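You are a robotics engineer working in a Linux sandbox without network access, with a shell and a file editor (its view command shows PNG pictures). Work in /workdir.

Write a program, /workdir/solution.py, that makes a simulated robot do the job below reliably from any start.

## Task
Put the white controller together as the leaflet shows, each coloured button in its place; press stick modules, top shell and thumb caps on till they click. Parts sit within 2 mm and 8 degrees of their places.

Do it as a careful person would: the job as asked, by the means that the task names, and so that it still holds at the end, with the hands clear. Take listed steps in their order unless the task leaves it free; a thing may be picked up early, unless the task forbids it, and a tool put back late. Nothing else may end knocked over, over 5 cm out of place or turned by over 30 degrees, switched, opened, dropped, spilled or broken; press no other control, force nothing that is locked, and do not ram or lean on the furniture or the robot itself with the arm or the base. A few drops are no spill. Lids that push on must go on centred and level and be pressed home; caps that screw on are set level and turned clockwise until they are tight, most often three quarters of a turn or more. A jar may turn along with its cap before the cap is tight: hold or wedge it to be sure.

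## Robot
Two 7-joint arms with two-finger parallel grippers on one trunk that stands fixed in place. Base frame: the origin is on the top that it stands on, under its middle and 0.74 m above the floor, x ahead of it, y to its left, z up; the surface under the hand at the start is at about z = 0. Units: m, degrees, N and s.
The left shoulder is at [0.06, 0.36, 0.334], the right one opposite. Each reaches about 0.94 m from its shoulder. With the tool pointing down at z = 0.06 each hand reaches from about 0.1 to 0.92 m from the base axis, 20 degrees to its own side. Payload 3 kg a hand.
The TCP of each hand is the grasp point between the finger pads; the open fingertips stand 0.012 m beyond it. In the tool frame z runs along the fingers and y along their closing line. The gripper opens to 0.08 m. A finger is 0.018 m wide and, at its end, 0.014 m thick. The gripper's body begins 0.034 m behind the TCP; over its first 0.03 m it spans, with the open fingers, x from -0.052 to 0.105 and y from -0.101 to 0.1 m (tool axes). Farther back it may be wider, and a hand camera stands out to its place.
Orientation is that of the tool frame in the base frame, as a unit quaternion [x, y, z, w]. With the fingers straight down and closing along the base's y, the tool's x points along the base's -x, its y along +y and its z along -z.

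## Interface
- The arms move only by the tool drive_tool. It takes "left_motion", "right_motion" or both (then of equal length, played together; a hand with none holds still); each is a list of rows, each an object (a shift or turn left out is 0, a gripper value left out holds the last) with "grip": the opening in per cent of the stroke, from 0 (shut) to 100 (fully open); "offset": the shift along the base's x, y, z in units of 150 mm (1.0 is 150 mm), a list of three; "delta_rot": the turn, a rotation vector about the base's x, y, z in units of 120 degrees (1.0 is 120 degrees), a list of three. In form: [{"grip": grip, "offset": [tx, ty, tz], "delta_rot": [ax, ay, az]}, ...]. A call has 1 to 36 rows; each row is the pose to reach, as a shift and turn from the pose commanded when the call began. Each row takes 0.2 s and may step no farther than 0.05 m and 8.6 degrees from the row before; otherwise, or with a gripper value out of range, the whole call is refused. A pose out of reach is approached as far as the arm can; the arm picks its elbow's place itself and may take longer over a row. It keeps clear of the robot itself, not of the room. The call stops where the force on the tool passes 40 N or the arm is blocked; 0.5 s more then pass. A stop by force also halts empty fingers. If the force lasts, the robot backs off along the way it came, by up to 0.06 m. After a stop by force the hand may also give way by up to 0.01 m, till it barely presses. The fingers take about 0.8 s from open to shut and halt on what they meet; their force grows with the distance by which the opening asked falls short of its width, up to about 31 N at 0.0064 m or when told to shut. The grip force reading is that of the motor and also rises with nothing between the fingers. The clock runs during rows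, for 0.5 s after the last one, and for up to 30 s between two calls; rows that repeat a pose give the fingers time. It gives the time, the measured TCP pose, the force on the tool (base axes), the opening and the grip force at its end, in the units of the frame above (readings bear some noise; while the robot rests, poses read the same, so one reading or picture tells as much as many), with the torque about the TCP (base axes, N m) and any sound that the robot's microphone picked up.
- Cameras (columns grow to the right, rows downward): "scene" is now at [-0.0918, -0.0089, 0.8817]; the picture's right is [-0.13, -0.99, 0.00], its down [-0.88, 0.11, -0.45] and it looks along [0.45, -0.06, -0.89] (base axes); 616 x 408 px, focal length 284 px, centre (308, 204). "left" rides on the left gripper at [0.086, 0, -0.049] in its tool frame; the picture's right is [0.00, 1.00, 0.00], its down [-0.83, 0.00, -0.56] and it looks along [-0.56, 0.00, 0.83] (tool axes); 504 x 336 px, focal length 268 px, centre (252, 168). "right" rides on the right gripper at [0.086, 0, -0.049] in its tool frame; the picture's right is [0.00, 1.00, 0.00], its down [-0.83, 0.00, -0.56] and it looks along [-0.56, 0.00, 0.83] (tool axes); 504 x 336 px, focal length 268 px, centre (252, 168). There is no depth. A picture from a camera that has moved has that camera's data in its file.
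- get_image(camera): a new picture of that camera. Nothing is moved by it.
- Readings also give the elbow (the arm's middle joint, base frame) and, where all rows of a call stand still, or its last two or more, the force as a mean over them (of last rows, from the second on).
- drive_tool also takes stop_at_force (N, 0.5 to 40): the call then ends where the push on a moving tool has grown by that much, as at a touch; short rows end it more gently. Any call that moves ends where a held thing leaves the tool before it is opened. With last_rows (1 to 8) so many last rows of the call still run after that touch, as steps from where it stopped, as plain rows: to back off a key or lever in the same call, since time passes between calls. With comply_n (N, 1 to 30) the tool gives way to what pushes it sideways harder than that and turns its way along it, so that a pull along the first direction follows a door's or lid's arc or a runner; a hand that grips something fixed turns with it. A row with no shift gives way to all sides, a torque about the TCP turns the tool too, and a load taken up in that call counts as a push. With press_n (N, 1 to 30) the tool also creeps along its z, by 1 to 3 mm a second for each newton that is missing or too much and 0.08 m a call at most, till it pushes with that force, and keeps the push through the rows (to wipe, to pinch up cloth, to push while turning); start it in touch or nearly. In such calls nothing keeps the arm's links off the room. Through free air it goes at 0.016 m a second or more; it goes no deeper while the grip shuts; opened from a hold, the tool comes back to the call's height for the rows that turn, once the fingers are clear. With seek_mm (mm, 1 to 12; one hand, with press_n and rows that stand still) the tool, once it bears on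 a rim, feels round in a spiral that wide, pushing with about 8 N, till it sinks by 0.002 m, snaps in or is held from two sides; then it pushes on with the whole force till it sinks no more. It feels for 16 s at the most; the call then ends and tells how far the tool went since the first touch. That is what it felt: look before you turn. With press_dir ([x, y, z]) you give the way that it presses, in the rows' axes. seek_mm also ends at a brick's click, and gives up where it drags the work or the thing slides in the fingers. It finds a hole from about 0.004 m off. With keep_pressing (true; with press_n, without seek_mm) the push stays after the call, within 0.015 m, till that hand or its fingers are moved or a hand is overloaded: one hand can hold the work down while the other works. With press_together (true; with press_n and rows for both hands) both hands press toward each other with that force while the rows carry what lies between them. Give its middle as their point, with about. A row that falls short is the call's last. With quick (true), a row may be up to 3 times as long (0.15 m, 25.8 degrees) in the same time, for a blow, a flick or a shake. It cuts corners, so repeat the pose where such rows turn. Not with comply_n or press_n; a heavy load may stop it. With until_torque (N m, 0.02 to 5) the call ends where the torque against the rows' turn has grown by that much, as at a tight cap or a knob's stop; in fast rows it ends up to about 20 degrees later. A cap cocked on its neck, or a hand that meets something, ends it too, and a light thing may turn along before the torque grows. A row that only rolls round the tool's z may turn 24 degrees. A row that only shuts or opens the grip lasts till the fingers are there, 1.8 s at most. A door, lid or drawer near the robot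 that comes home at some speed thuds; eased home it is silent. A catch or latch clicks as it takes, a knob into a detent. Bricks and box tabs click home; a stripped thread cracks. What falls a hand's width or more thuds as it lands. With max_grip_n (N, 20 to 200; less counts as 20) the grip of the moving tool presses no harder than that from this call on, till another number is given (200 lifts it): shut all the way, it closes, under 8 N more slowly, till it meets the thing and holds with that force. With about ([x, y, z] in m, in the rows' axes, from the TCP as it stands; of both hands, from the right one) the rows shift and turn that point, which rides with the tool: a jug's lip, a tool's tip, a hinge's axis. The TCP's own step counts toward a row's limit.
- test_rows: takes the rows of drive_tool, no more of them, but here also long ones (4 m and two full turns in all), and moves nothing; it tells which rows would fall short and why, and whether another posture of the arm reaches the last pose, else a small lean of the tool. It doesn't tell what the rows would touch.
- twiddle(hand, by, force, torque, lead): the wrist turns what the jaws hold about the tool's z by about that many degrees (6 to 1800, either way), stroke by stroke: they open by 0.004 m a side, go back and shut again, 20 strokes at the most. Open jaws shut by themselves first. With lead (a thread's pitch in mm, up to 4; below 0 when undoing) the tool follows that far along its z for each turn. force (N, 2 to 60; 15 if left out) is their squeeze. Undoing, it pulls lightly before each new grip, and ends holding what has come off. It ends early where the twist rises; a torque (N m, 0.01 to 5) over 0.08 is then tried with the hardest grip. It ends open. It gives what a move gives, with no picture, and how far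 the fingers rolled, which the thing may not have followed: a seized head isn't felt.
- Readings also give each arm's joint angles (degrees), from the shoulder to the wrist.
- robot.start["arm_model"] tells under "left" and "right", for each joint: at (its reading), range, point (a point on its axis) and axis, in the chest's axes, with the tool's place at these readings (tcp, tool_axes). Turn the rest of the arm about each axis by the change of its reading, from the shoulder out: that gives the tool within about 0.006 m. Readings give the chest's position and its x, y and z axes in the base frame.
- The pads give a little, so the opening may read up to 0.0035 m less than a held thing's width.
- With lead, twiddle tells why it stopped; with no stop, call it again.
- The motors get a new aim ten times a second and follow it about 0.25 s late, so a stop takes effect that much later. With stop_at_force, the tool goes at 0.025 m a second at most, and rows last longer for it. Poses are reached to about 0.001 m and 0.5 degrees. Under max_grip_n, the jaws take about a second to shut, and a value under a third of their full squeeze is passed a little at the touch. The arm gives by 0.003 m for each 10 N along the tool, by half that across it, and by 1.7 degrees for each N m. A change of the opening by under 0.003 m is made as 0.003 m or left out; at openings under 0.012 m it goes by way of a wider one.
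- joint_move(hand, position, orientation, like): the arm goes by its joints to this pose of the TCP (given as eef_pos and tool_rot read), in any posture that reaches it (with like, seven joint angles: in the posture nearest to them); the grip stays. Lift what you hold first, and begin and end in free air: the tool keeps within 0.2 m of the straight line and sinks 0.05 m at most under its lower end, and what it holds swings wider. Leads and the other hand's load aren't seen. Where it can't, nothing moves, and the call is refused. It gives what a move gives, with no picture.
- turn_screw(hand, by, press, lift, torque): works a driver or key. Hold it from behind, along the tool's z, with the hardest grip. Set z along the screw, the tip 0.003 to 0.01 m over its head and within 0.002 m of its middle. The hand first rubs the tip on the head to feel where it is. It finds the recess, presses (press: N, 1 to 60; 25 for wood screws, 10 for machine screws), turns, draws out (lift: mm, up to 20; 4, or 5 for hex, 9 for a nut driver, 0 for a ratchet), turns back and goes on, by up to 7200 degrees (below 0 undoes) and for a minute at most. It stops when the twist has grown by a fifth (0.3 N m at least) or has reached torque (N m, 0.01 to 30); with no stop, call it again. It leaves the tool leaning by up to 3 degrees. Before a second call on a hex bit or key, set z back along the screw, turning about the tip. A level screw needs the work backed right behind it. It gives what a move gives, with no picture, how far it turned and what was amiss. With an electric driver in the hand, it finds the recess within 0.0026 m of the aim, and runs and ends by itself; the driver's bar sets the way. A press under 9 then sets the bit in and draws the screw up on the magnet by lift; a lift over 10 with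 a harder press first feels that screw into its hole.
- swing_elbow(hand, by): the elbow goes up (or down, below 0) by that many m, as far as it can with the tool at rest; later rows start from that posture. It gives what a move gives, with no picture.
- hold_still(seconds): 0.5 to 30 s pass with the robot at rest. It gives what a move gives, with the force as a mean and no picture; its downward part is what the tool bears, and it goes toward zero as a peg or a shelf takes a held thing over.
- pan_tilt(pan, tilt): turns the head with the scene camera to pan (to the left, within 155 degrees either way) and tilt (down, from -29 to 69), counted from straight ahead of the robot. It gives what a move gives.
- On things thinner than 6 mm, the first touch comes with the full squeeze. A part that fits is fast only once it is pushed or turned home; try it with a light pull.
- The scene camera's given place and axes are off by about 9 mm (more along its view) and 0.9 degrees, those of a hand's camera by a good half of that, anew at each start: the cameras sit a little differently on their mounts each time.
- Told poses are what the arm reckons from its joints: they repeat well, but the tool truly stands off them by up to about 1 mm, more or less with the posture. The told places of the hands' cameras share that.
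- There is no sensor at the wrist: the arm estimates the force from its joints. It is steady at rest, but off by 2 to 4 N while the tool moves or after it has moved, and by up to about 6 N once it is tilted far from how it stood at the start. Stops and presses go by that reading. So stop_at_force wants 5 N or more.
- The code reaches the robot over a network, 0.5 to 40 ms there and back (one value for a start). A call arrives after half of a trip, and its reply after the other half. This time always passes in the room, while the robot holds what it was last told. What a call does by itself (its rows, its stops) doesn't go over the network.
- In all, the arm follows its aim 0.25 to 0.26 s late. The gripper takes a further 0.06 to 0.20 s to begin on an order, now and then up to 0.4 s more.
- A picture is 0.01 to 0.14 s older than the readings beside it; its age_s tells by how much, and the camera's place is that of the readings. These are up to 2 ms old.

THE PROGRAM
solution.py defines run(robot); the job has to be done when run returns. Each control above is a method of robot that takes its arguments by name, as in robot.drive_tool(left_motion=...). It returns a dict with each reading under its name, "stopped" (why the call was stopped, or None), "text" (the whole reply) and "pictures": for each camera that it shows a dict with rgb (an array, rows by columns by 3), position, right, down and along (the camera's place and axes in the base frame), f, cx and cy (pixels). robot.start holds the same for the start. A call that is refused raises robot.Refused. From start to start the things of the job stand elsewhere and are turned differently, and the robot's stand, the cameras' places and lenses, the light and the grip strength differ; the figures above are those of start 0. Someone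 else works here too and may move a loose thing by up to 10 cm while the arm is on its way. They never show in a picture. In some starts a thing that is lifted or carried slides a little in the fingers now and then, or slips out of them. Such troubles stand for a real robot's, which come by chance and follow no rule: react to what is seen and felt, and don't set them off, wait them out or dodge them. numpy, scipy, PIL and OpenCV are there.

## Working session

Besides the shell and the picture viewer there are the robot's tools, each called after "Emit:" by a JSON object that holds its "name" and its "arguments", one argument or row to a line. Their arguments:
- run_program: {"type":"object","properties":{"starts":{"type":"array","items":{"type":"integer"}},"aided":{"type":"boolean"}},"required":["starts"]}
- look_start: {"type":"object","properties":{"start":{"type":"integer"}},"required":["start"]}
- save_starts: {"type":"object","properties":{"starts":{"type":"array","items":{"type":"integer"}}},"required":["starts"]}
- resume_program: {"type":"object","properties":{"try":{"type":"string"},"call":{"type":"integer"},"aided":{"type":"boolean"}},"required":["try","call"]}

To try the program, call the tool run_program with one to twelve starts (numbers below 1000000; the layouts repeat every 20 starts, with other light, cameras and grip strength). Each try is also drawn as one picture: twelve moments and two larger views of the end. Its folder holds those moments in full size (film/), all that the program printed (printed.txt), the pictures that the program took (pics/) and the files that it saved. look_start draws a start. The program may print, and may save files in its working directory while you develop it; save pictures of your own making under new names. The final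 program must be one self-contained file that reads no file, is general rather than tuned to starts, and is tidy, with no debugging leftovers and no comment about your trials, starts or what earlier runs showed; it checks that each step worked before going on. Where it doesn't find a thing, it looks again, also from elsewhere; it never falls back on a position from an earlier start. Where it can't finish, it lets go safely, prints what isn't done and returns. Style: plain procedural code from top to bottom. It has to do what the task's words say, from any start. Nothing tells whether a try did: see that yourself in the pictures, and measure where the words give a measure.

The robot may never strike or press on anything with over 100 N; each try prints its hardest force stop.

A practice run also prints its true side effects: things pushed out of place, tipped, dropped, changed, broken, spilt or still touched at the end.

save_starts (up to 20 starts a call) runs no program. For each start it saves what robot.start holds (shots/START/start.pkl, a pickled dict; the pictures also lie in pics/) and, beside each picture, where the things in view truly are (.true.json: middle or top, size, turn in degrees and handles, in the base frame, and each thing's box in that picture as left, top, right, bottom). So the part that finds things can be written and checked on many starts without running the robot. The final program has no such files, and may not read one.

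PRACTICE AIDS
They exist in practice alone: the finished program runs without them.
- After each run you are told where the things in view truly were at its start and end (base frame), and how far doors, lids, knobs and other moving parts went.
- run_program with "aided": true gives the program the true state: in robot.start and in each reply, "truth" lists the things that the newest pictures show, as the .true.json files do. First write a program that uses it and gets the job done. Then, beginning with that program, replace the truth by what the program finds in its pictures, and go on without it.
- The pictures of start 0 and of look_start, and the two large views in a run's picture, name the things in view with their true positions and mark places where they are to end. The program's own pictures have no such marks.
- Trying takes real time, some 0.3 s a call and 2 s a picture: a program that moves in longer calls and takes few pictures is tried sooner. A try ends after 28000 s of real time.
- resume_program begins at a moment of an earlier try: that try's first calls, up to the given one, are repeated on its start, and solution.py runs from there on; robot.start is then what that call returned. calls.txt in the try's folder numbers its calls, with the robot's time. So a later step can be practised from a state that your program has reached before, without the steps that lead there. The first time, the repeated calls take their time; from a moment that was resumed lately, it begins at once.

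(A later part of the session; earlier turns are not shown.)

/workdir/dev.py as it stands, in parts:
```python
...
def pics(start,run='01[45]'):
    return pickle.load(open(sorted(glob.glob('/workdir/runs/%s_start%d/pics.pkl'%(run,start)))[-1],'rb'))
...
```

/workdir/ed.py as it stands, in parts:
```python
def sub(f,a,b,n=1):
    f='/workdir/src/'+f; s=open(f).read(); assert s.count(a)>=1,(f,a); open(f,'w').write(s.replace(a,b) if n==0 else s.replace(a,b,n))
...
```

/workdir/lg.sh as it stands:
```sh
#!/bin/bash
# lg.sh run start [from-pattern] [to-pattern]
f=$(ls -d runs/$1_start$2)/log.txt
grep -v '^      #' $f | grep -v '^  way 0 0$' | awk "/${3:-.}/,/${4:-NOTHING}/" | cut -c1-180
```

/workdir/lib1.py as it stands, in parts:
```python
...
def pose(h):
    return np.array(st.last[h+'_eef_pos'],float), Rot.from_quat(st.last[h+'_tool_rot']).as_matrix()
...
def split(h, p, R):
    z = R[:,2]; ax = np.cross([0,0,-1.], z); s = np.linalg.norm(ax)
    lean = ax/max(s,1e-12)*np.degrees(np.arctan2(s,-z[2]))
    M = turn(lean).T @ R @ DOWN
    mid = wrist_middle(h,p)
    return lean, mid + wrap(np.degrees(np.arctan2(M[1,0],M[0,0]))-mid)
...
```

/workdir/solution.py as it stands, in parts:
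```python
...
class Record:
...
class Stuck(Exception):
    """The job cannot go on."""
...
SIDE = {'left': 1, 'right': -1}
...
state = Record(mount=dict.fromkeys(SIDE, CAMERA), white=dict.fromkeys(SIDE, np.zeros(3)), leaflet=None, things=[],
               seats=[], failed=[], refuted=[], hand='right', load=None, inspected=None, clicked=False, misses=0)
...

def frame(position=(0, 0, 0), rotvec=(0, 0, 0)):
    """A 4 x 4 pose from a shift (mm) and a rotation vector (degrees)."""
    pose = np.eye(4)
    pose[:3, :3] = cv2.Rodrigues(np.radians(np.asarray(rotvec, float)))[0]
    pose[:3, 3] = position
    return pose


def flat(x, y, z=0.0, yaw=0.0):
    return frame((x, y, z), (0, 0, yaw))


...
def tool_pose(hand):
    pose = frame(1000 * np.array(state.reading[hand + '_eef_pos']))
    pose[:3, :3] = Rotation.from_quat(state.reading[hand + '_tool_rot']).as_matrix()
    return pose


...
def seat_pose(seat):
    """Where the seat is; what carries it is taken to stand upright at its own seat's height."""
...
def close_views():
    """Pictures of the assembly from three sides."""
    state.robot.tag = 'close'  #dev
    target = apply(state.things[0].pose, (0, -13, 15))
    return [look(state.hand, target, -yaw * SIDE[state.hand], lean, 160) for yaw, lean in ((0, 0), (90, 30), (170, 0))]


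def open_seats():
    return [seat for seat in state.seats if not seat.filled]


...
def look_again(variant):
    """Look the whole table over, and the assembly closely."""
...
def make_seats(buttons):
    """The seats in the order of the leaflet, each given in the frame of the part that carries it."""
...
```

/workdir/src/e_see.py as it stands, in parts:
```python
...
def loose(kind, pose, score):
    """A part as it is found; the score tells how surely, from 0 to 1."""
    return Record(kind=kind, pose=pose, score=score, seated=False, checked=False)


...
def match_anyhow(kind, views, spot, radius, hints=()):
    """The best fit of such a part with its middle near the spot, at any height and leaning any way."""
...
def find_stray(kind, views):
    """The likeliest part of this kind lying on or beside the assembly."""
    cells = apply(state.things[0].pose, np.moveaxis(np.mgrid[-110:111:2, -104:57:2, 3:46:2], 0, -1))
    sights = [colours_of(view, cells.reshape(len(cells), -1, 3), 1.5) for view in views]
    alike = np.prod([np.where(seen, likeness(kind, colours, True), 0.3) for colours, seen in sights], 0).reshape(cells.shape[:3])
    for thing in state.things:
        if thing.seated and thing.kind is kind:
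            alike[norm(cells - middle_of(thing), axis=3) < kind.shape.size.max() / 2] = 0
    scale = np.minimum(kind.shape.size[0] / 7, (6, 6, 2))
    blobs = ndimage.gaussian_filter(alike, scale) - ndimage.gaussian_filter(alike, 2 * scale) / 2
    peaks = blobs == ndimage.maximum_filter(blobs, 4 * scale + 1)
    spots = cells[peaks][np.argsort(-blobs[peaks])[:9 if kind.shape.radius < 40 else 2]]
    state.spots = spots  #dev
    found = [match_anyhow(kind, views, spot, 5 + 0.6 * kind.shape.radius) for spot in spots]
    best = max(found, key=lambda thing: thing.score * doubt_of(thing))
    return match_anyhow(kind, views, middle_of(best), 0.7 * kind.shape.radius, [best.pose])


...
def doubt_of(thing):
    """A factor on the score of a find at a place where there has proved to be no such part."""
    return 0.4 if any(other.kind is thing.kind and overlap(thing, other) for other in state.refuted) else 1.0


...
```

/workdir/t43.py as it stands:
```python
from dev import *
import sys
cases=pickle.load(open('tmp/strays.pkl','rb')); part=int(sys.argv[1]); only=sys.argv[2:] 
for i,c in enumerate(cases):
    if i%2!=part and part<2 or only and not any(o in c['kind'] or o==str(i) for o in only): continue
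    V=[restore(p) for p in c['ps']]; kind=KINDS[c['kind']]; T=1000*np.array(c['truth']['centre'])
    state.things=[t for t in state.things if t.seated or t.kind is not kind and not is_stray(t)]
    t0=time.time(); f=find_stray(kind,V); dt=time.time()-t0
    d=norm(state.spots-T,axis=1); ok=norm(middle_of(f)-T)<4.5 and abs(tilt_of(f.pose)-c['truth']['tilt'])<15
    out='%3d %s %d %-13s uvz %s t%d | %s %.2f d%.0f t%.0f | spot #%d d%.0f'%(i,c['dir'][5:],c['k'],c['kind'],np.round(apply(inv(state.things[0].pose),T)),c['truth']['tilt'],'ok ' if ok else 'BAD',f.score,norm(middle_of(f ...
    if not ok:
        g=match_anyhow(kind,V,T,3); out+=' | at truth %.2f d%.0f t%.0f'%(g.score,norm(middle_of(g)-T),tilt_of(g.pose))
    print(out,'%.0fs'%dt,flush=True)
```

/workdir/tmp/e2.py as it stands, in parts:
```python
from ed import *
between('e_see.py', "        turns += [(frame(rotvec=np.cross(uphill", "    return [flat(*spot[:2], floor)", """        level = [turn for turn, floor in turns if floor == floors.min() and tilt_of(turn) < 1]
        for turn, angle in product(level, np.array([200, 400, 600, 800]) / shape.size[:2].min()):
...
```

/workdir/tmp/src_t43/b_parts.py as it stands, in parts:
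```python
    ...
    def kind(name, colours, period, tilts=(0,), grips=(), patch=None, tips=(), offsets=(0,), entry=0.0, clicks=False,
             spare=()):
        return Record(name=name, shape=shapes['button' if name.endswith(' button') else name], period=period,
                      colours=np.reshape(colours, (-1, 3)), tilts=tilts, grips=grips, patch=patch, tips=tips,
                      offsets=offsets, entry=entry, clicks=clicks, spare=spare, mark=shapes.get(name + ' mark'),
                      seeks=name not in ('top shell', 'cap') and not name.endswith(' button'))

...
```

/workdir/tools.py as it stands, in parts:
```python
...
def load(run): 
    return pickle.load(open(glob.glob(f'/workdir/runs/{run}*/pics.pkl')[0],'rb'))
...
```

View /workdir/tmp/v.png

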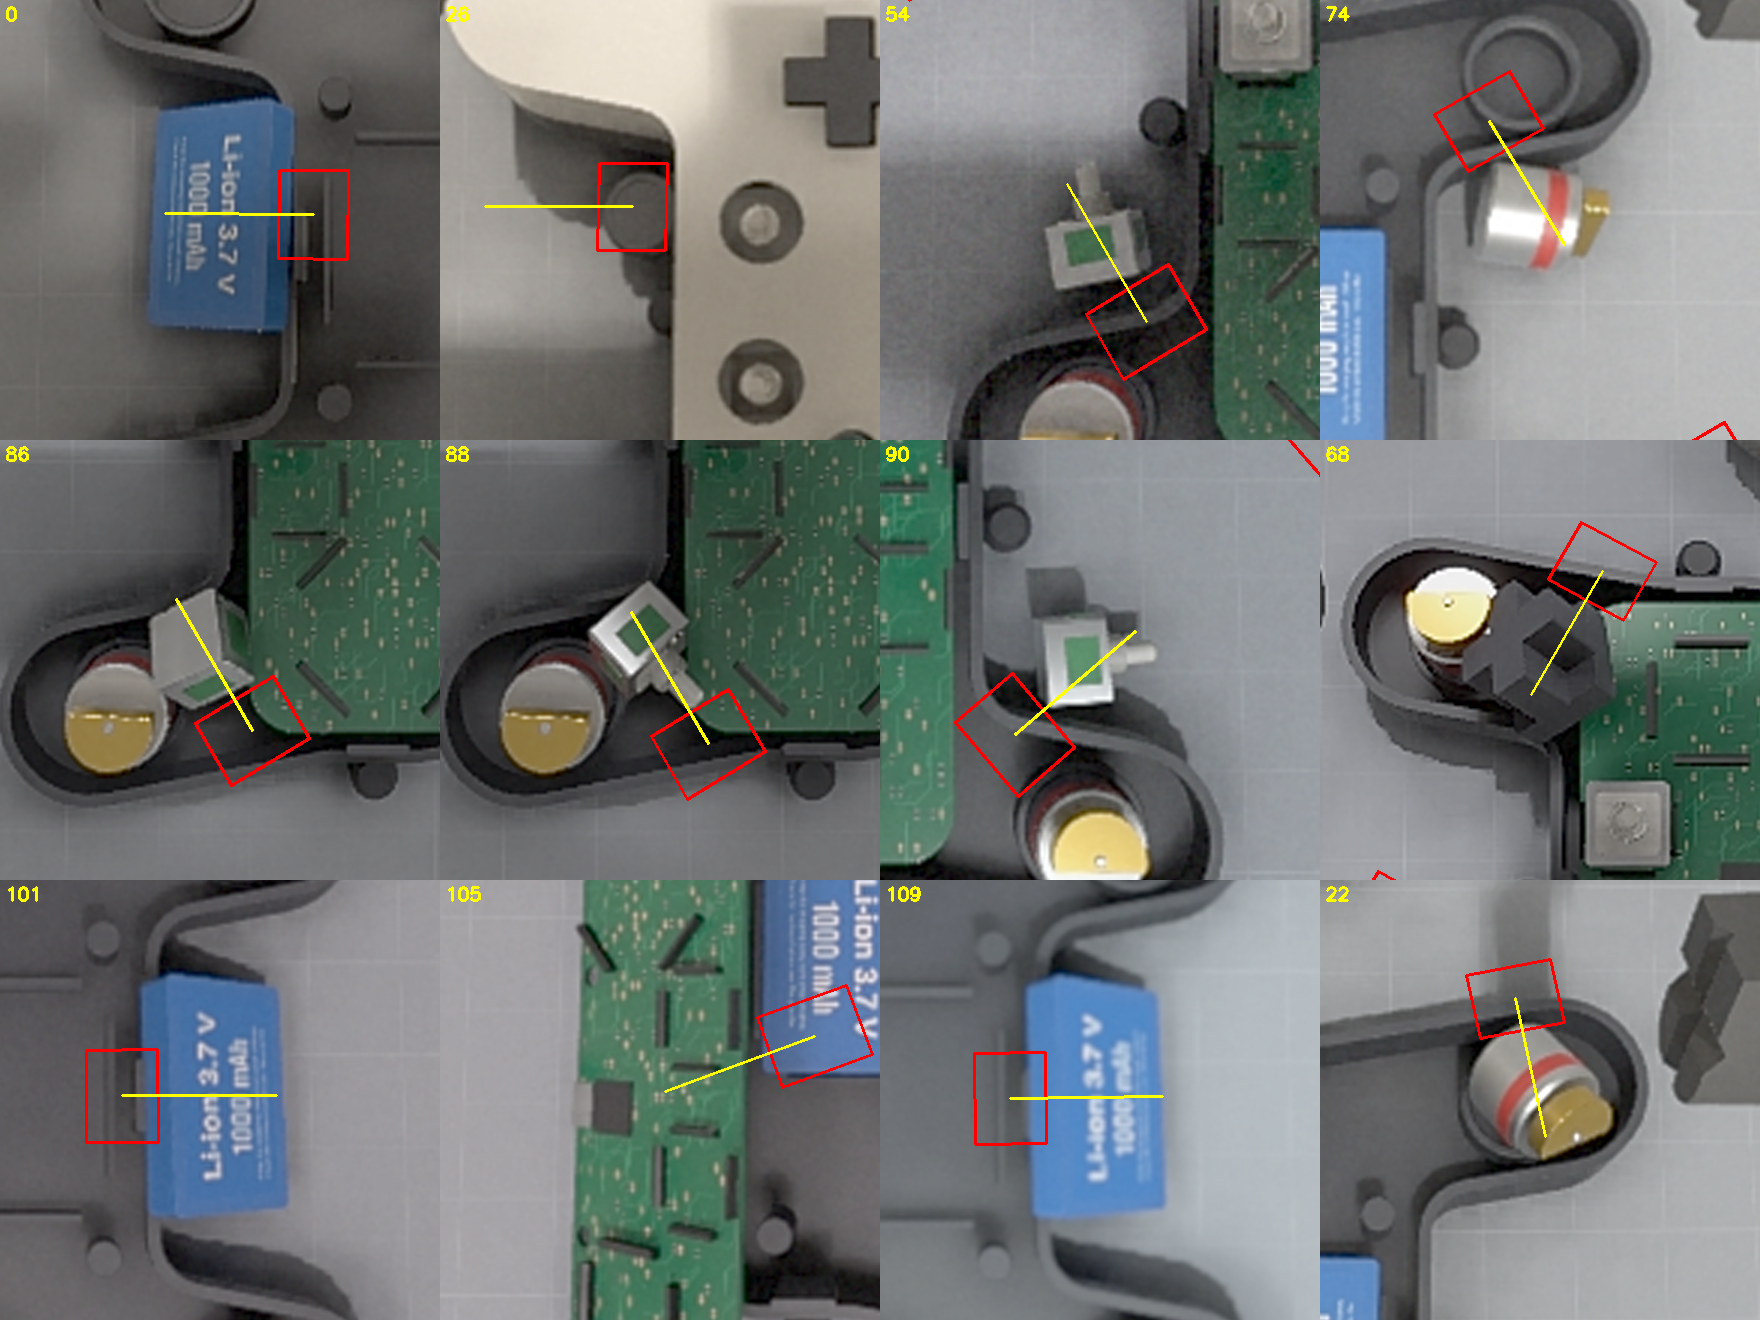

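```bash
cd /workdir && cat resume.py mk.sh rec.py; ls exp
```

```text
# usage: python resume.py RUN START CALL [experiment.py]  -> solution.py that goes on from that picture
import sys, pickle, base64, zlib, subprocess, numpy as np
run,s,call=sys.argv[1],int(sys.argv[2]),int(sys.argv[3])
P=pickle.load(open('/workdir/runs/%s_start%d/pics.pkl'%(run,s),'rb'))
p=min(P,key=lambda p:abs(p['call']-call))
def plain(x):
    if isinstance(x,np.ndarray): return x.tolist()
    if isinstance(x,dict): return {k:plain(v) for k,v in x.items()}
    if isinstance(x,(list,tuple)): return [plain(v) for v in x]
    if isinstance(x,np.generic): return x.item()
    return x
d=plain({k:p[k] for k in ('mount','white','base','leaflet','things','read','cam','call')})
d['arms']=plain(pickle.load(open('/workdir/shots/0/start.pkl','rb'))['arm_model'])
subprocess.run(['./mk.sh'],check=True)
open('solution.py','a').write('''
SAVED=%r
def look_over():
    p=SAVED; A=np.array
    state.mount.update({k:A(v) for k,v in p['mount'].items()}); state.white={k:A(v) for k,v in p['white'].items()}
    state.arms=p['arms']; state.base=A(p['base']); state.leaflet=A(p['leaflet'])
    state.things=[Record(kind=state.kinds[n],pose=A(pose),seated=seated,checked=False) for n,pose,seated,held in p['things']]
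    state.robot.last=state.reading=p['read']; state.robot.n=p['call']; state.aim={h:tool_pose(h) for h in SIDE}; state.hand=p['cam']
    state.seats=make_seats([state.kinds[c+' button'] for c in ('teal','yellow','purple','orange')])
    for t in state.things[1:]:
        if t.seated:
            s=min((s for s in state.seats if s.kind is t.kind and not s.filled and (s.parent is None or s.parent.filled)),key=lambda s:norm(seat_pose(s)[:3,3]-t.pose[:3,3])) if False else None
    todo=[t for t in state.things[1:] if t.seated]
    for s in state.seats:
        if s.parent is None or s.parent.filled:
            near=[t for t in todo if t.kind is s.kind and norm(seat_pose(s)[:3,3]-t.pose[:3,3])<6]
            if near: s.filled=near[0]
    experiment()
def experiment(): pass
'''%d+(open(sys.argv[4]).read() if len(sys.argv)>4 else ''))
src=open('solution.py').read().replace("state.aim = {hand: tool_pose(hand) for hand in SIDE}\n    state.base = flat(340","state.base = flat(340")
src=src.replace("    state.arms = robot.start['arm_model']\n","")
open('solution.py','w').write(src)
print('resume at call',p['call'],p['name'])
#!/bin/bash
# usage: mk.sh [final | experiment.py] -> solution.py
cd /workdir
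if [ "$1" = final ]; then (for f in src/[0a-y]_*.py; do cat $f; echo; echo; done) | grep -v '#dev$' | python -c "import sys;print(sys.stdin.read().rstrip())" > solution.py
else (for f in src/[0a-y]_*.py; do cat $f; echo; echo; done; cat rec.py $1) > solution.py; fi
python -c "import ast;ast.parse(open('solution.py').read())"
# ---- development recorder
import pickle, time
class Recorder:
    def __init__(self, robot):
        self.robot = robot; self.start = robot.start; self.Refused = robot.Refused
        self.pics = []; self.tag = ''; self.last = robot.start; self.truth = {}; self.n = 0; self.what = ''
    def __getattr__(self, name):
        def call(**kw):
            reply = getattr(self.robot, name)(**kw); self.n += 1
            if name == 'get_image':
                d = dict(reply['pictures'][kw['camera']]); d.update(name=self.tag, cam=kw['camera'], truth=reply.get('truth'), call=self.n,
                    mount={k: v.copy() for k, v in state.mount.items()}, white=dict(state.white), base=state.base.copy(), leaflet=state.leaflet,
                    things=[(t.kind.name, t.pose.copy(), t.seated, t.held.copy() if t is state.load else None) for t in state.things],
                    read={k: v for k, v in self.last.items() if k not in ('pictures', 'truth', 'text', 'arm_model')})
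                self.pics.append(d)
            elif 't' in reply: self.last = reply
            return reply
        return call
    def dump(self): pickle.dump(self.pics, open('pics.pkl', 'wb'))
np.set_printoptions(precision=2, suppress=True, linewidth=200)
def log(*a):
    with open('log.txt', 'a') as f: print(*a, file=f)
def say(h, what, goal):
    r = state.reading
    extra = {k[:24]: str(v)[:70 if k != 'stopped' else 12] for k, v in r.items() if not any(k.startswith(a) for a in ('left_', 'right_', 'chest', 'head', 'text', 'pictures', 'truth', 'right joints', 'left joints', 'stops so', 'arm_model')) and k != 't' and v is not None}
    for k in [k for k in extra if k.startswith('hardest')]:
        if getattr(state, 'hardest', None) == extra[k]: del extra[k]
        else: state.hardest = extra[k]; log('  HARDEST', extra[k])
    extra = {k: v for k, v in extra.items() if not k.startswith('stopped in')}
    T = tool_pose(h)
    log('      #%d' % state.robot.n, h[0], what or state.robot.what, T[:3, 3].round(1), 'err', (T - goal)[:3, 3].round(1), 'F', r[h + '_contact_force'], 'gap %.1f' % opening(h), np.round(r[h + '_joint angles']).astype(int), extra or '')
board.py
drop.py
e1.py
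e2.py
e3.py
e4.py
e5.py
e6.py
e7.py
inj.py
jm.py
tr.py
```

```bash
cd /workdir && cat > resume2.py <<'E'
# usage: python resume2.py [-x exp.py] RUN:START:CALL ...  -> solution.py that goes on from any of those pictures, for one seat
import sys, pickle, subprocess, numpy as np
args=sys.argv[1:]; extra=''
if args[0]=='-x': extra=open(args[1]).read(); args=args[2:]
def plain(x):
    if isinstance(x,np.ndarray): return x.tolist()
    if isinstance(x,dict): return {k:plain(v) for k,v in x.items()}
    if isinstance(x,(list,tuple)): return [plain(v) for v in x]
    if isinstance(x,np.generic): return x.item()
    return x
S=[]
for a in args:
    run,s,call=a.split(':'); P=pickle.load(open('/workdir/runs/%s_start%s/pics.pkl'%(run,s),'rb'))
    p=min(P,key=lambda p:abs(p['call']-int(call))); S.append(plain({k:p[k] for k in ('mount','white','base','leaflet','things','read','cam','call','position')}))
    print('%s_start%s'%(run,s),'call',p['call'],p['name'])
arms=plain(pickle.load(open('/workdir/shots/0/start.pkl','rb'))['arm_model'])
subprocess.run(['./mk.sh'],check=True)
open('solution.py','a').write('''
SAVED=%r
ARMS=%r
def look_over():
    A=np.array; pics=state.robot.start['pictures']
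    p=min(SAVED,key=lambda p:norm(A(p['position'])-pics[p['cam']]['position']) if p['cam'] in pics else 9)
    state.mount.update({k:A(v) for k,v in p['mount'].items()}); state.white={k:A(v) for k,v in p['white'].items()}
    state.arms=ARMS; state.base=A(p['base']); state.leaflet=A(p['leaflet'])
    state.things=[Record(kind=state.kinds[n],pose=A(pose),seated=seated,checked=False,score=0.5) for n,pose,seated,held in p['things']]
    state.robot.last=state.reading=p['read']; state.robot.n=p['call']; state.aim={h:tool_pose(h) for h in SIDE}; state.hand=p['cam']
    state.seats=make_seats([state.kinds[c+' button'] for c in ('teal','yellow','purple','orange')])
    todo=[t for t in state.things[1:] if t.seated]
    for s in state.seats:
        if s.parent is None or s.parent.filled:
            near=[t for t in todo if t.kind is s.kind and norm(seat_pose(s)[:3,3]-t.pose[:3,3])<6]
            if near: s.filled=near[0]
    state.goal_seat=open_seats()[0]; state.goal_seat.steps=1
    experiment()
def experiment(): look_again(1)
_take_step=take_step
def take_step(seat):
    if state.seats.index(seat)>state.seats.index(state.goal_seat): close_views(); raise Stuck('DONE')
    if seat.mishaps>5: raise Stuck('GAVE UP')
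    return _take_step(seat)
'''%(S,arms)+extra)
src=open('solution.py').read().replace("state.aim = {hand: tool_pose(hand) for hand in SIDE}\n    state.base = flat(340","state.base = flat(340")
src=src.replace("    state.arms = robot.start['arm_model']\n","")
open('solution.py','w').write(src)
E
python resume2.py 029:36:345 029:35:539 029:18:534 031:58:111 029:22:361 029:9:461 028:16:760; ./lg.sh 028 16 | grep -v "  way\|  found" | tail -32 | cut -c1-150
```

```text
029_start36 call 345 close
029_start35 call 539 close
029_start18 call 534 close
031_start58 call 111 close
029_start22 call 361 close
029_start9 call 461 close
028_start16 call 760 close
  assembly 0.14 [37.49 60.52  0.  ] -33.13
  assembly 0.06 [-6.14 -9.54 -0.83] 1.95
  stray cap [303.03  50.78  13.92] tilt 0 score 0.69
  NO PLAN
  assembly 0.16 [45.33 61.66  0.41] -27.38
  assembly 0.06 [-9.38 -3.33 -0.79] 3.41
  stray cap [302.77  51.15  13.93] tilt 0 score 0.64
  NO PLAN
  assembly 0.06 [ 99.   -15.81  -1.48] 6.40
  assembly 0.07 [-6.15 -9.68 -0.96] 1.58
  stray cap [303.07  50.79  14.41] tilt 0 score 0.71
  NO PLAN
  assembly 0.07 [ 0.92 -0.12 -0.31] -0.15
  assembly 0.07 [-4.98 -2.47  1.04] -0.02
  stray cap [302.87  51.16  14.08] tilt 0 score 0.63
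  NO PLAN
  assembly 0.15 [20.98 87.98  0.26] 7.25
  assembly 0.07 [-6.13 -9.65 -0.69] 1.53
  stray cap [303.    50.93  14.36] tilt 1 score 0.69
  NO PLAN
  assembly 0.17 [37.03 60.28  0.63] -33.54
  assembly 0.07 [-4.97 -2.33  0.37] 0.78
  stray cap [302.87  51.17  14.08] tilt 0 score 0.62
  NO PLAN
  assembly 0.08 [ 95.77 -22.07  -0.02] 0.06
  assembly 0.07 [-6.17 -9.7  -0.77] 1.64
  stray cap [303.03  50.71  14.18] tilt 0 score 0.70
  NO PLAN
  assembly 0.08 [ 1.04 -0.29 -0.36] -0.62
  assembly 0.07 [-4.76 -3.33  0.39] 0.14
  stray cap [302.85  51.23  14.19] tilt 0 score 0.63
STUCK the cap could not be put in
```

```bash
cd /workdir && ./lg.sh 028 16 "STEP top" | grep -v "  way\|  found" | head -32 | cut -c1-150; python - <<'E'
import pickle
P=pickle.load(open('/workdir/runs/028_start16/pics.pkl','rb')); print([(k,p['call']) for k,p in enumerate([p for p in P if p['name']=='close'][::3])])
E
wc -l tmp/a.txt tmp/b.txt
```

```text
STEP top shell t=807
  assembly 0.68 [-0.14 -0.25  0.31] -0.01
  in place direction pad 0.57 0.98 [-0.01 -0.66 -0.03] 1.7
  in place teal button 0.58 0.82 [-0.47 -0.39  0.34] 1.9
  in place yellow button 0.69 0.59 [ 0.61 -0.48  0.45] 1.9
  in place purple button 0.55 0.89 [0.59 0.03 0.03] 4.0
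  in place orange button 0.66 0.71 [ 0.23 -0.86  0.34] 0.8
  plan top shell left direct [419.58 210.01  25.33   0.     0.     0.   -90.  ] 68
  seen top shell [397.33 210.27  16.48] moved [0.24 0.26 0.  ] tilt 0.0 yaw -90 score 0.85
  plan top shell left direct [419.81 210.23  25.33   0.     0.     0.   -90.  ] 68
  taken 0.77 [ 0.25 -0.12 -0.33] gap 57.7
  held 0.72 [ 0.13 -0.03 -0.15] [-0.06 -0.   -0.05]
STEP cap t=857
  plan cap left direct [ 255.89 -100.23   25.33    0.      0.      0.    -89.95] 29
  seen cap [256.99 -99.66  14.53] moved [1.11 0.57 0.  ] tilt 0.0 yaw 0 score 0.68
  plan cap left direct [257.   -99.67  25.33   0.     0.     0.   -89.62] 29
  taken 0.44 [ 0.51 -0.09  0.03] gap 14.1
  DROP cap 25 20
  LOST
  assembly 0.84 [-0.44  0.44  0.21] -0.08
  assembly 0.82 [ 0.27  0.3  -0.17] 0.17
  stray cap [280.55  65.55  29.87] tilt 80 score 0.24
  plan cap left direct [ 277.53 -148.57   25.33    0.      0.      0.   -105.11] 29
  seen cap [ 277.96 -148.77   14.53] moved [ 0.43 -0.2   0.  ] tilt 0.0 yaw 1 score 0.68
  plan cap left direct [ 277.93 -148.85   25.33    0.      0.      0.   -100.29] 29
  taken 0.46 [ 0.85  0.25 -0.  ] gap 14.1
  assembly 0.80 [ 0.17 -0.13  0.29] -0.25
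  held 0.63 [ 0.07 -0.37  0.02] [-0.05  0.19 -0.  ]
  held 0.75 [ 0.12 -0.37  0.02] [-0.04  0.19 -0.02]
STEP cap t=970
  NO PLAN
  assembly 0.85 [-0.56  0.09  0.55] 0.10
[(0, 100), (1, 140), (2, 514), (3, 580), (4, 645), (5, 696), (6, 727), (7, 760), (8, 791), (9, 824), (10, 855), (11, 888), (12, 919), (13, 952), (14, 983)]
  14 tmp/a.txt
  15 tmp/b.txt
  29 total
```

Emit:
{"name": "resume_program", "arguments": {
  "try": "029_start36",
  "call": 345,
  "aided": true
}}

```text
start 36: the program ran to its end; ended at 726 s after 65 calls; force stops 0; side effects: none; picture: runs/032_start36/film.png
truly, at the start (base frame, m): rumble motor middle [0.491, 0.096, 0.01], turned -89.0 degrees; rumble motor middle [0.394, 0.078, 0.019], turned -74.0 degrees; controller battery middle [0.444, -0.039, 0.011], turned 64.0 degrees; controller board middle [0.273, 0.21, 0.011], turned -90.0 degrees; button pad middle [0.477, -0.196, 0.01], turned -1.0 degrees; yellow button middle [0.427, -0.098, 0.016], turned -158.0 degrees; orange button middle [0.46, 0.045, 0.016], turned 22.0 degrees; teal button middle [0.448, -0.129, 0.016], turned -3.0 degrees; direction pad middle [0.442, -0.309, 0.009], turned 57.0 degrees; top shell middle [0.398, 0.21, 0.016], turned -90.0 degrees; controller leaflet middle [0.618, 0.06, 0.133], turned -88.0 degrees; work tray middle [0.345, 0.03, 0.008], turned -90.0 degrees; lower shell middle [0.316, 0.03, 0.017], turned -90.0 degrees
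truly, at the end (base frame, m): rumble motor middle [0.29, -0.029, 0.022], turned -92.0 degrees; rumble motor middle [0.291, 0.088, 0.022], turned -90.0 degrees; controller board middle [0.339, 0.029, 0.022], turned -90.0 degrees; button pad middle [0.479, -0.196, 0.009], turned -1.0 degrees; yellow button middle [0.427, -0.098, 0.016], turned -158.0 degrees; orange button middle [0.46, 0.045, 0.016], turned 22.0 degrees; teal button middle [0.448, -0.129, 0.016], turned -3.0 degrees; direction pad middle [0.442, -0.309, 0.009], turned 57.0 degrees; stick module middle [0.286, 0.056, 0.015], turned -85.0 degrees; stick module middle [0.325, 0.044, 0.034], turned -90.0 degrees; top shell middle [0.397, 0.21, 0.016], turned -90.0 degrees; thumb cap middle [0.257, -0.1, 0.014], turned -90.0 degrees; thumb cap middle [0.278, -0.149, 0.014], turned 73.0 degrees; seal tester lid middle [0.95, -0.291, 0.282], turned to -0.0 degrees (shut 0.0, open 100.0); seal tester middle [0.95, -0.296, 0.197], turned -180.0 degrees
truly, parts that move: seal tester lid turns from 0 (shut) to 100 (open) degrees: -0 at the start, -0 to -0 on the way, -0 at the end
Not finished: DONE - still to be put in: module, direction pad, button pad, teal button, yellow button, purple button, orange button, top shell, cap, cap
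```

```bash
cd /workdir; ps aux --sort=-%cpu | head -5 | cut -c1-140; sort -n tmp/a.txt tmp/b.txt | cut -c1-150 | awk '{print $1,$4,$NF,($0~/BAD/?"BAD":"")}' | tr '\n' ';'; ./lg.sh 028 16 "STEP cap t=970" | grep -v "  way\|  found" | head -24 | cut -c1-150
```

```text
USER       PID %CPU %MEM    VSZ   RSS TTY      STAT START   TIME COMMAND
root      2839  0.6  0.0      0     0 ?        I    Dec25   4:41 [kdamond.0]
root         1  0.4  0.3  68492 15456 ?        S<Ll Dec25   3:48 /process_api --firecracker-init --addr 0.0.0.0:2024 --max-ws-buffer-size 32
0 battery 35s ;1 battery 30s ;2 board 24s ;3 board 26s ;4 motor 55s BAD;5 purple 8s ;6 battery 49s ;7 battery 42s ;8 cap 34s ;9 cap 38s ;10 cap 29s BAD;11 battery 58s ;12 motor 95s ;13 board 40s ;14 module 47s ;15 motor 89s ;16 motor 92s ;17 motor 105s ;18 motor 98s BAD;19 motor 98s ;20 motor 89s ;21 motor 93s ;22 motor 61s ;23 motor 69s ;24 motor 85s ;25 motor 75s ;26 cap 22s ;27 cap 28s ;28 cap 23s ;29 cap 19s ;30 board 100s ;31 button 35s ;32 button 31s ;33 button 33s ;34 button 34s ;35 yellow 12s ;36 purple 11s ;37 motor 64s ;38 cap 21s ;39 battery 26s ;40 battery 39s ;41 board 24s ;42 board 25s ;43 board 23s ;44 direction 33s ;45 orange 13s ;46 cap 18s ;47 cap 21s ;48 direction 33s ;49 button 23s ;50 teal 11s ;51 cap 22s ;52 cap 21s ;53 motor 66s ;54 module 28s ;55 module 26s ;56 module 29s ;57 module 26s ;58 module 30s ;59 module 26s ;60 teal 11s ;61 teal 14s ;62 purple 12s ;63 orange 11s ;64 battery 41s BAD;65 cap 21s ;66 board 26s ;67 board 25s ;68 direction 34s BAD;69 direction 33s ;70 direction 33s ;71 battery 31s ;72 battery 41s ;73 motor 65s ;74 motor 63s ;75 motor 54s ;76 motor 91s ;77 motor 63s ;78 motor 59s ;79 direction 43s ;81 motor 75s ;STEP cap t=970
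  NO PLAN
  assembly 0.85 [-0.56  0.09  0.55] 0.10
  assembly 0.81 [ 0.4   0.26 -0.29] 0.15
  stray cap [325.15  46.3   45.61] tilt 1 score 0.56
  plan cap right move [323.39  47.38  55.78   0.     0.     0.   149.9 ] 29
  seen cap [325.21  46.99  45.69] moved [0.05 0.69 0.08] tilt 0.5 yaw 0 score 0.61
  plan cap right move [323.44  47.99  55.94   0.     0.     0.   150.33] 29
  taken 0.75 [ 0.08 -0.18  0.  ] gap 17.8
  put down [439.42 130.66  24.75   0.    -0.49   0.     0.  ] tilt 0.0
  put down [439.22 131.65  24.75  -0.    -0.49   0.    30.  ] tilt 0.0
  put down [438.55 132.4   24.75  -0.    -0.49   0.    60.  ] tilt 0.0
  assembly 0.08 [ 95.75 -21.84   0.15] 0.14
  assembly 0.07 [-5.88 -9.86 -0.9 ] 0.84
  stray cap [303.01  50.65  14.62] tilt 0 score 0.68
  NO PLAN
  assembly 0.07 [ 1.07 -0.14 -0.56] -0.23
  assembly 0.07 [-5.85 -1.41 -0.28] 1.28
  stray cap [302.81  51.03  14.21] tilt 0 score 0.63
  NO PLAN
  assembly 0.14 [37.49 60.52  0.  ] -33.13
  assembly 0.06 [-6.14 -9.54 -0.83] 1.95
  stray cap [303.03  50.78  13.92] tilt 0 score 0.69
  NO PLAN
```

```bash
cd /workdir && python - <<'E'
from ed import *
sub('e_see.py',"""    found = [match_anyhow(kind, views, spot, 5 + 0.6 * kind.shape.radius) for spot in spots]
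    best = max(found, key=lambda thing: thing.score * doubt_of(thing))
""","""    best = loose(kind, flat(*spots[0]), 0.0)
    for spot in takewhile(lambda _: best.score * doubt_of(best) < 0.5, spots):
        best = max(best, match_anyhow(kind, views, spot, 5 + 0.6 * kind.shape.radius), key=lambda thing: thing.score * doubt_of(thing))
""")
E
sed -i 's/if state.seats.index(seat)>state.seats.index(state.goal_seat):/if seat.kind is not state.goal_seat.kind:/' resume2.py; python resume2.py 029:36:345 029:35:539 029:18:534 031:58:111 029:22:361 029:9:461
```

```text
029_start36 call 345 close
029_start35 call 539 close
029_start18 call 534 close
031_start58 call 111 close
029_start22 call 361 close
029_start9 call 461 close
```

Emit:
{"name": "resume_program", "arguments": {
  "try": "029_start36",
  "call": 345,
  "aided": true
}}

```text
start 36: the program ran to its end; ended at 926 s after 153 calls; force stops 0; side effects: none; picture: runs/033_start36/film.png
truly, at the start (base frame, m): rumble motor middle [0.491, 0.096, 0.01], turned -89.0 degrees; rumble motor middle [0.394, 0.078, 0.019], turned -74.0 degrees; controller battery middle [0.444, -0.039, 0.011], turned 64.0 degrees; controller board middle [0.273, 0.21, 0.011], turned -90.0 degrees; button pad middle [0.477, -0.196, 0.01], turned -1.0 degrees; yellow button middle [0.427, -0.098, 0.016], turned -158.0 degrees; orange button middle [0.46, 0.045, 0.016], turned 22.0 degrees; teal button middle [0.448, -0.129, 0.016], turned -3.0 degrees; direction pad middle [0.442, -0.309, 0.009], turned 57.0 degrees; top shell middle [0.398, 0.21, 0.016], turned -90.0 degrees; controller leaflet middle [0.618, 0.06, 0.133], turned -88.0 degrees; work tray middle [0.345, 0.03, 0.008], turned -90.0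 degrees; lower shell middle [0.316, 0.03, 0.017], turned -90.0 degrees
truly, at the end (base frame, m): rumble motor middle [0.29, -0.029, 0.022], turned -91.0 degrees; rumble motor middle [0.291, 0.088, 0.022], turned -90.0 degrees; controller board middle [0.338, 0.029, 0.022], turned -90.0 degrees; button pad middle [0.479, -0.196, 0.009], turned -2.0 degrees; yellow button middle [0.427, -0.098, 0.016], turned -158.0 degrees; orange button middle [0.46, 0.045, 0.016], turned 22.0 degrees; teal button middle [0.448, -0.129, 0.016], turned -3.0 degrees; direction pad middle [0.442, -0.309, 0.009], turned 57.0 degrees; stick module middle [0.325, 0.014, 0.034], turned 179.0 degrees; stick module middle [0.325, 0.044, 0.034], turned -90.0 degrees; top shell middle [0.397, 0.21, 0.016], turned -90.0 degrees; seal tester lid middle [0.95, -0.291, 0.282], turned to -0.0 degrees (shut 0.0, open 100.0); seal tester middle [0.95, -0.296, 0.197], turned -180.0 degrees
truly, parts that move: seal tester lid turns from 0 (shut) to 100 (open) degrees: -0 at the start, -0 to -0 on the way, -0 at the end
Not finished: DONE - still to be put in: direction pad, button pad, teal button, yellow button, purple button, orange button, top shell, cap, cap
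```

Emit:
{"name": "resume_program", "arguments": {
  "try": "031_start58",
  "call": 111,
  "aided": true
}}

```text
start 58: the program ran to its end; ended at 736 s after 247 calls; force stops 0; side effects: none; picture: runs/034_start58/film.png
truly, at the start (base frame, m): rumble motor middle [0.412, -0.118, 0.019], turned 38.0 degrees; controller battery middle [0.334, -0.114, 0.011], turned 164.0 degrees; controller board middle [0.233, 0.214, 0.011], turned 109.0 degrees; button pad middle [0.397, -0.23, 0.01], turned -100.0 degrees; yellow button middle [0.399, -0.038, 0.016], turned 48.0 degrees; teal button middle [0.422, 0.029, 0.016], turned 174.0 degrees; direction pad middle [0.276, -0.245, 0.015], turned 52.0 degrees; top shell middle [0.348, 0.21, 0.016], turned -90.0 degrees; controller leaflet middle [0.56, 0.03, 0.133], turned -90.0 degrees; work tray middle [0.295, 0.03, 0.008], turned -90.0 degrees; lower shell middle [0.266, 0.03, 0.017], turned -90.0 degrees
truly, at the end (base frame, m): rumble motor middle [0.412, -0.118, 0.019], turned 39.0 degrees; rumble motor middle [0.436, 0.136, 0.012], turned 135.0 degrees; controller battery middle [0.285, 0.03, 0.014], turned -90.0 degrees; controller board middle [0.233, 0.214, 0.011], turned 109.0 degrees; button pad middle [0.397, -0.23, 0.01], turned -100.0 degrees; yellow button middle [0.399, -0.038, 0.016], turned 49.0 degrees; purple button middle [0.358, -0.039, 0.016], turned 100.0 degrees; orange button middle [0.442, 0.193, 0.005], turned 91.0 degrees; teal button middle [0.422, 0.029, 0.016], turned 174.0 degrees; direction pad middle [0.275, -0.244, 0.015], turned 56.0 degrees; stick module middle [0.243, -0.093, 0.015], turned 50.0 degrees; top shell middle [0.347, 0.21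, 0.016], turned -90.0 degrees; thumb cap middle [0.207, -0.1, 0.014], turned -90.0 degrees; seal tester lid middle [0.9, -0.291, 0.282], turned to -0.0 degrees (shut 0.0, open 100.0); seal tester middle [0.9, -0.296, 0.197], turned -180.0 degrees
truly, parts that move: seal tester lid turns from 0 (shut) to 100 (open) degrees: -0 at the start, -0 to -0 on the way, -0 at the end
Not finished: DONE - still to be put in: motor, motor, board, module, module, direction pad, button pad, teal button, yellow button, purple button, orange button, top shell, cap, cap
```

```bash
cd /workdir; for r in 033:36 034:58; do echo == $r; ./lg.sh ${r%:*} ${r#*:} | grep -v "  way\|  found\|  assem\|  carrier" | cut -c1-150; done;  sort -n tmp/a.txt tmp/b.txt | grep BAD | cut -c1-150; wc -l tmp/a.txt tmp/b.txt
```

```text
== 033:36
  in place motor 0.59 0.81 [0.09 0.45 0.49] 1.7
  in place motor 0.57 0.86 [-0.54  0.07  0.39] 1.7
  in place board 0.61 0.96 [-0.08 -0.07 -0.05] 0.0
  plan module left direct [ 313.56 -149.48   25.19    0.      0.      0.   -179.42] 26
  seen module [ 312.81 -150.07   18.19] moved [-0.75 -0.6   0.  ] tilt 0.0 yaw -0 score 0.66
  plan module left direct [ 312.82 -150.06   25.19    0.      0.      0.   -180.19] 26
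  taken 0.60 [-0.42  0.15  0.02] gap 15.2
  held 0.55 [ 0.04 -0.   -0.01] [ 0.02  0.03 -0.12]
STEP module t=713
  plan module left push [264.49  56.18  32.87   0.     0.     0.   -90.  ] 70
  seen module [286.26  55.66  15.48] moved [-0.2  -0.52 -0.  ] tilt 89.9 yaw -175 score 0.49
  plan module left push [264.36  55.66  32.4    0.     0.     0.   -90.  ] 70
  PUSH [264.36  55.66  32.4    0.     0.     0.   -90.  ] [-30.   0.   0.] False
  in place motor 0.59 0.83 [-0.09  0.53  0.3 ] 1.7
  in place motor 0.57 0.87 [-0.63  0.29  0.27] 1.0
  plan module right move [255.5   55.79  27.48   0.    39.     0.   181.56] 26
  seen module [257.25  55.77  15.22] moved [-1.01 -0.09 -0.04] tilt 88.4 yaw 179 score 0.57
  plan module right move [254.49  55.82  27.37   0.    39.     0.   179.03] 26
  taken 0.57 [-0.55 -0.02 -0.  ] gap 15.0
  put down [249.28 210.7   26.93   0.   -32.     0.   180.  ] tilt 17.412679260407046
  held 0.58 [ 0.22  0.06 -0.01] [ 0.01  0.03 -0.2 ]
  plan module right direct [241.9  210.47  25.19   0.     0.     0.   179.94] 26
  seen module [241.85 210.37  18.19] moved [-0.06 -0.1   0.  ] tilt 0.0 yaw -2 score 0.63
  plan module right direct [241.8  210.36  25.19   0.     0.     0.   178.33] 26
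  taken 0.53 [ 0.38 -0.05  0.02] gap 14.8
  held 0.55 [-0.02  0.05  0.01] [-0.07  0.    0.14]
STUCK DONE
== 034:58
  stray battery [249.39  29.2   19.18] tilt 37 score 0.64
  plan battery right push [230.34  29.2   36.95   0.     0.     0.    90.  ] 70
  seen battery [249.3   28.47  19.62] moved [-0.09 -0.73  0.44] tilt 36.7 yaw -89 score 0.56
  plan battery right push [230.35  28.47  36.92   0.     0.     0.    90.  ] 70
  PUSH [230.35  28.47  36.92   0.     0.     0.    90.  ] [-30.   0.   0.] False
  stray battery [244.    29.26  16.57] tilt 26 score 0.74
  plan battery left push [252.88 -27.18  32.94   0.     0.     0.   -20.  ] 70
  seen battery [244.41  29.31  17.19] moved [0.41 0.04 0.63] tilt 27.2 yaw 90 score 0.69
  plan battery left push [266.45 -12.69  36.59   0.     0.     0.     0.  ] 70
  PUSH [266.45 -12.69  36.59   0.     0.     0.     0.  ] [-30.   0.   0.] False
  stray battery [239.54  29.31  15.55] tilt 19 score 0.73
  plan battery right push [230.18  31.94  33.83   0.     0.     0.   230.  ] 70
  seen battery [240.45  28.9   16.29] moved [ 0.91 -0.41  0.74] tilt 19.4 yaw -91 score 0.63
  plan battery right push [231.06  31.55  33.84   0.     0.     0.   230.  ] 70
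  PUSH [231.06  31.55  33.84   0.     0.     0.   230.  ] [-22.98  19.28   0.  ] False
  stray battery [232.82  33.01  12.72] tilt 14 score 0.59
  plan battery left push [ 198.35    4.09   32.84    0.      0.      0.   -230.  ] 70
  seen battery [233.45  31.93  11.27] moved [ 0.63 -1.09 -1.45] tilt 0.0 yaw 87 score 0.57
  plan battery left push [ 198.96    2.93   27.77    0.      0.      0.   -230.  ] 70
  PUSH [ 198.96    2.93   27.77    0.      0.      0.   -230.  ] [-22.98 -19.28   0.  ] True
  plan battery right move [215.14  10.79  20.47   0.     0.     0.    86.75] 40
  seen battery [216.92  17.34  11.27] moved [ 1.33 -1.44  0.  ] tilt 0.0 yaw 86 score 0.64
  plan battery right move [216.81  15.31  20.47   0.     0.     0.    86.23] 40
  taken 0.54 [-0.59 -0.14 -0.04] gap 29.2
  put down [366.21  28.9   20.4    0.     0.     0.     0.  ] tilt 0.0
  held 0.80 [ 0.1  -0.05 -0.02] [-0.02 -0.08  0.13]
  plan battery right direct [368.19  29.21  23.27   0.     0.     0.    90.23] 56
  seen battery [368.61  29.    11.27] moved [ 0.42 -0.21  0.  ] tilt 0.0 yaw -0 score 0.61
  plan battery right direct [368.62  28.95  23.27   0.     0.     0.    89.92] 56
  taken 0.76 [ 0.06 -0.12  0.02] gap 45.1
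  held 0.77 [ 0.02 -0.02  0.02] [-0.   -0.11 -0.01]
  CHECK battery 0.77 [ 0.52 -0.12  0.06] [0.44 0.31 0.04] False 0.77 0.39
STUCK DONE
  4 028_start0 0 motor         uvz [ 88. -40.  12.] t0 | BAD 0.41 d3 t27 | spot #0 d7 | at truth 0.51 d1 t5 55s
 10 028_start12 8 cap           uvz [ 14. -13.  41.] t22 | BAD 0.30 d69 t80 | spot #0 d4 | at truth 0.33 d4 t165 29s
 18 028_start15 1 motor         uvz [-58. -48.  15.] t0 | BAD 0.20 d8 t171 | spot #0 d10 | at truth 0.51 d1 t4 98s
 64 029_start11 0 battery       uvz [-81. -10.  15.] t155 | BAD 0.72 d1 t25 | spot #0 d3 | at truth 0.72 d1 t25 41s
 68 029_start18 6 direction pad uvz [-48. -31.  24.] t40 | BAD 0.24 d95 t107 | spot #0 d29 | at truth 0.58 d1 t39 34s
 82 029_start23 2 motor         uvz [ 55. -88.  10.] t90 | BAD 0.19 d137 t134 | spot #0 d41 | at truth 0.51 d1 t90 71s
 84 029_start35 2 motor         uvz [ 58. -48.  15.] t0 | BAD 0.38 d4 t158 | spot #0 d7 | at truth 0.58 d1 t3 74s
 90 029_start36 2 module        uvz [-26. -52.   8.] t90 | BAD 0.29 d105 t123 | spot #5 d75 | at truth 0.60 d1 t90 37s
 98 029_start7 10 top shell     uvz [-104.   35.   20.] t7 | BAD 0.04 d120 t10 | spot #0 d63 | at truth 0.56 d0 t7 80s
   58 tmp/a.txt
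   57 tmp/b.txt
  115 total
```

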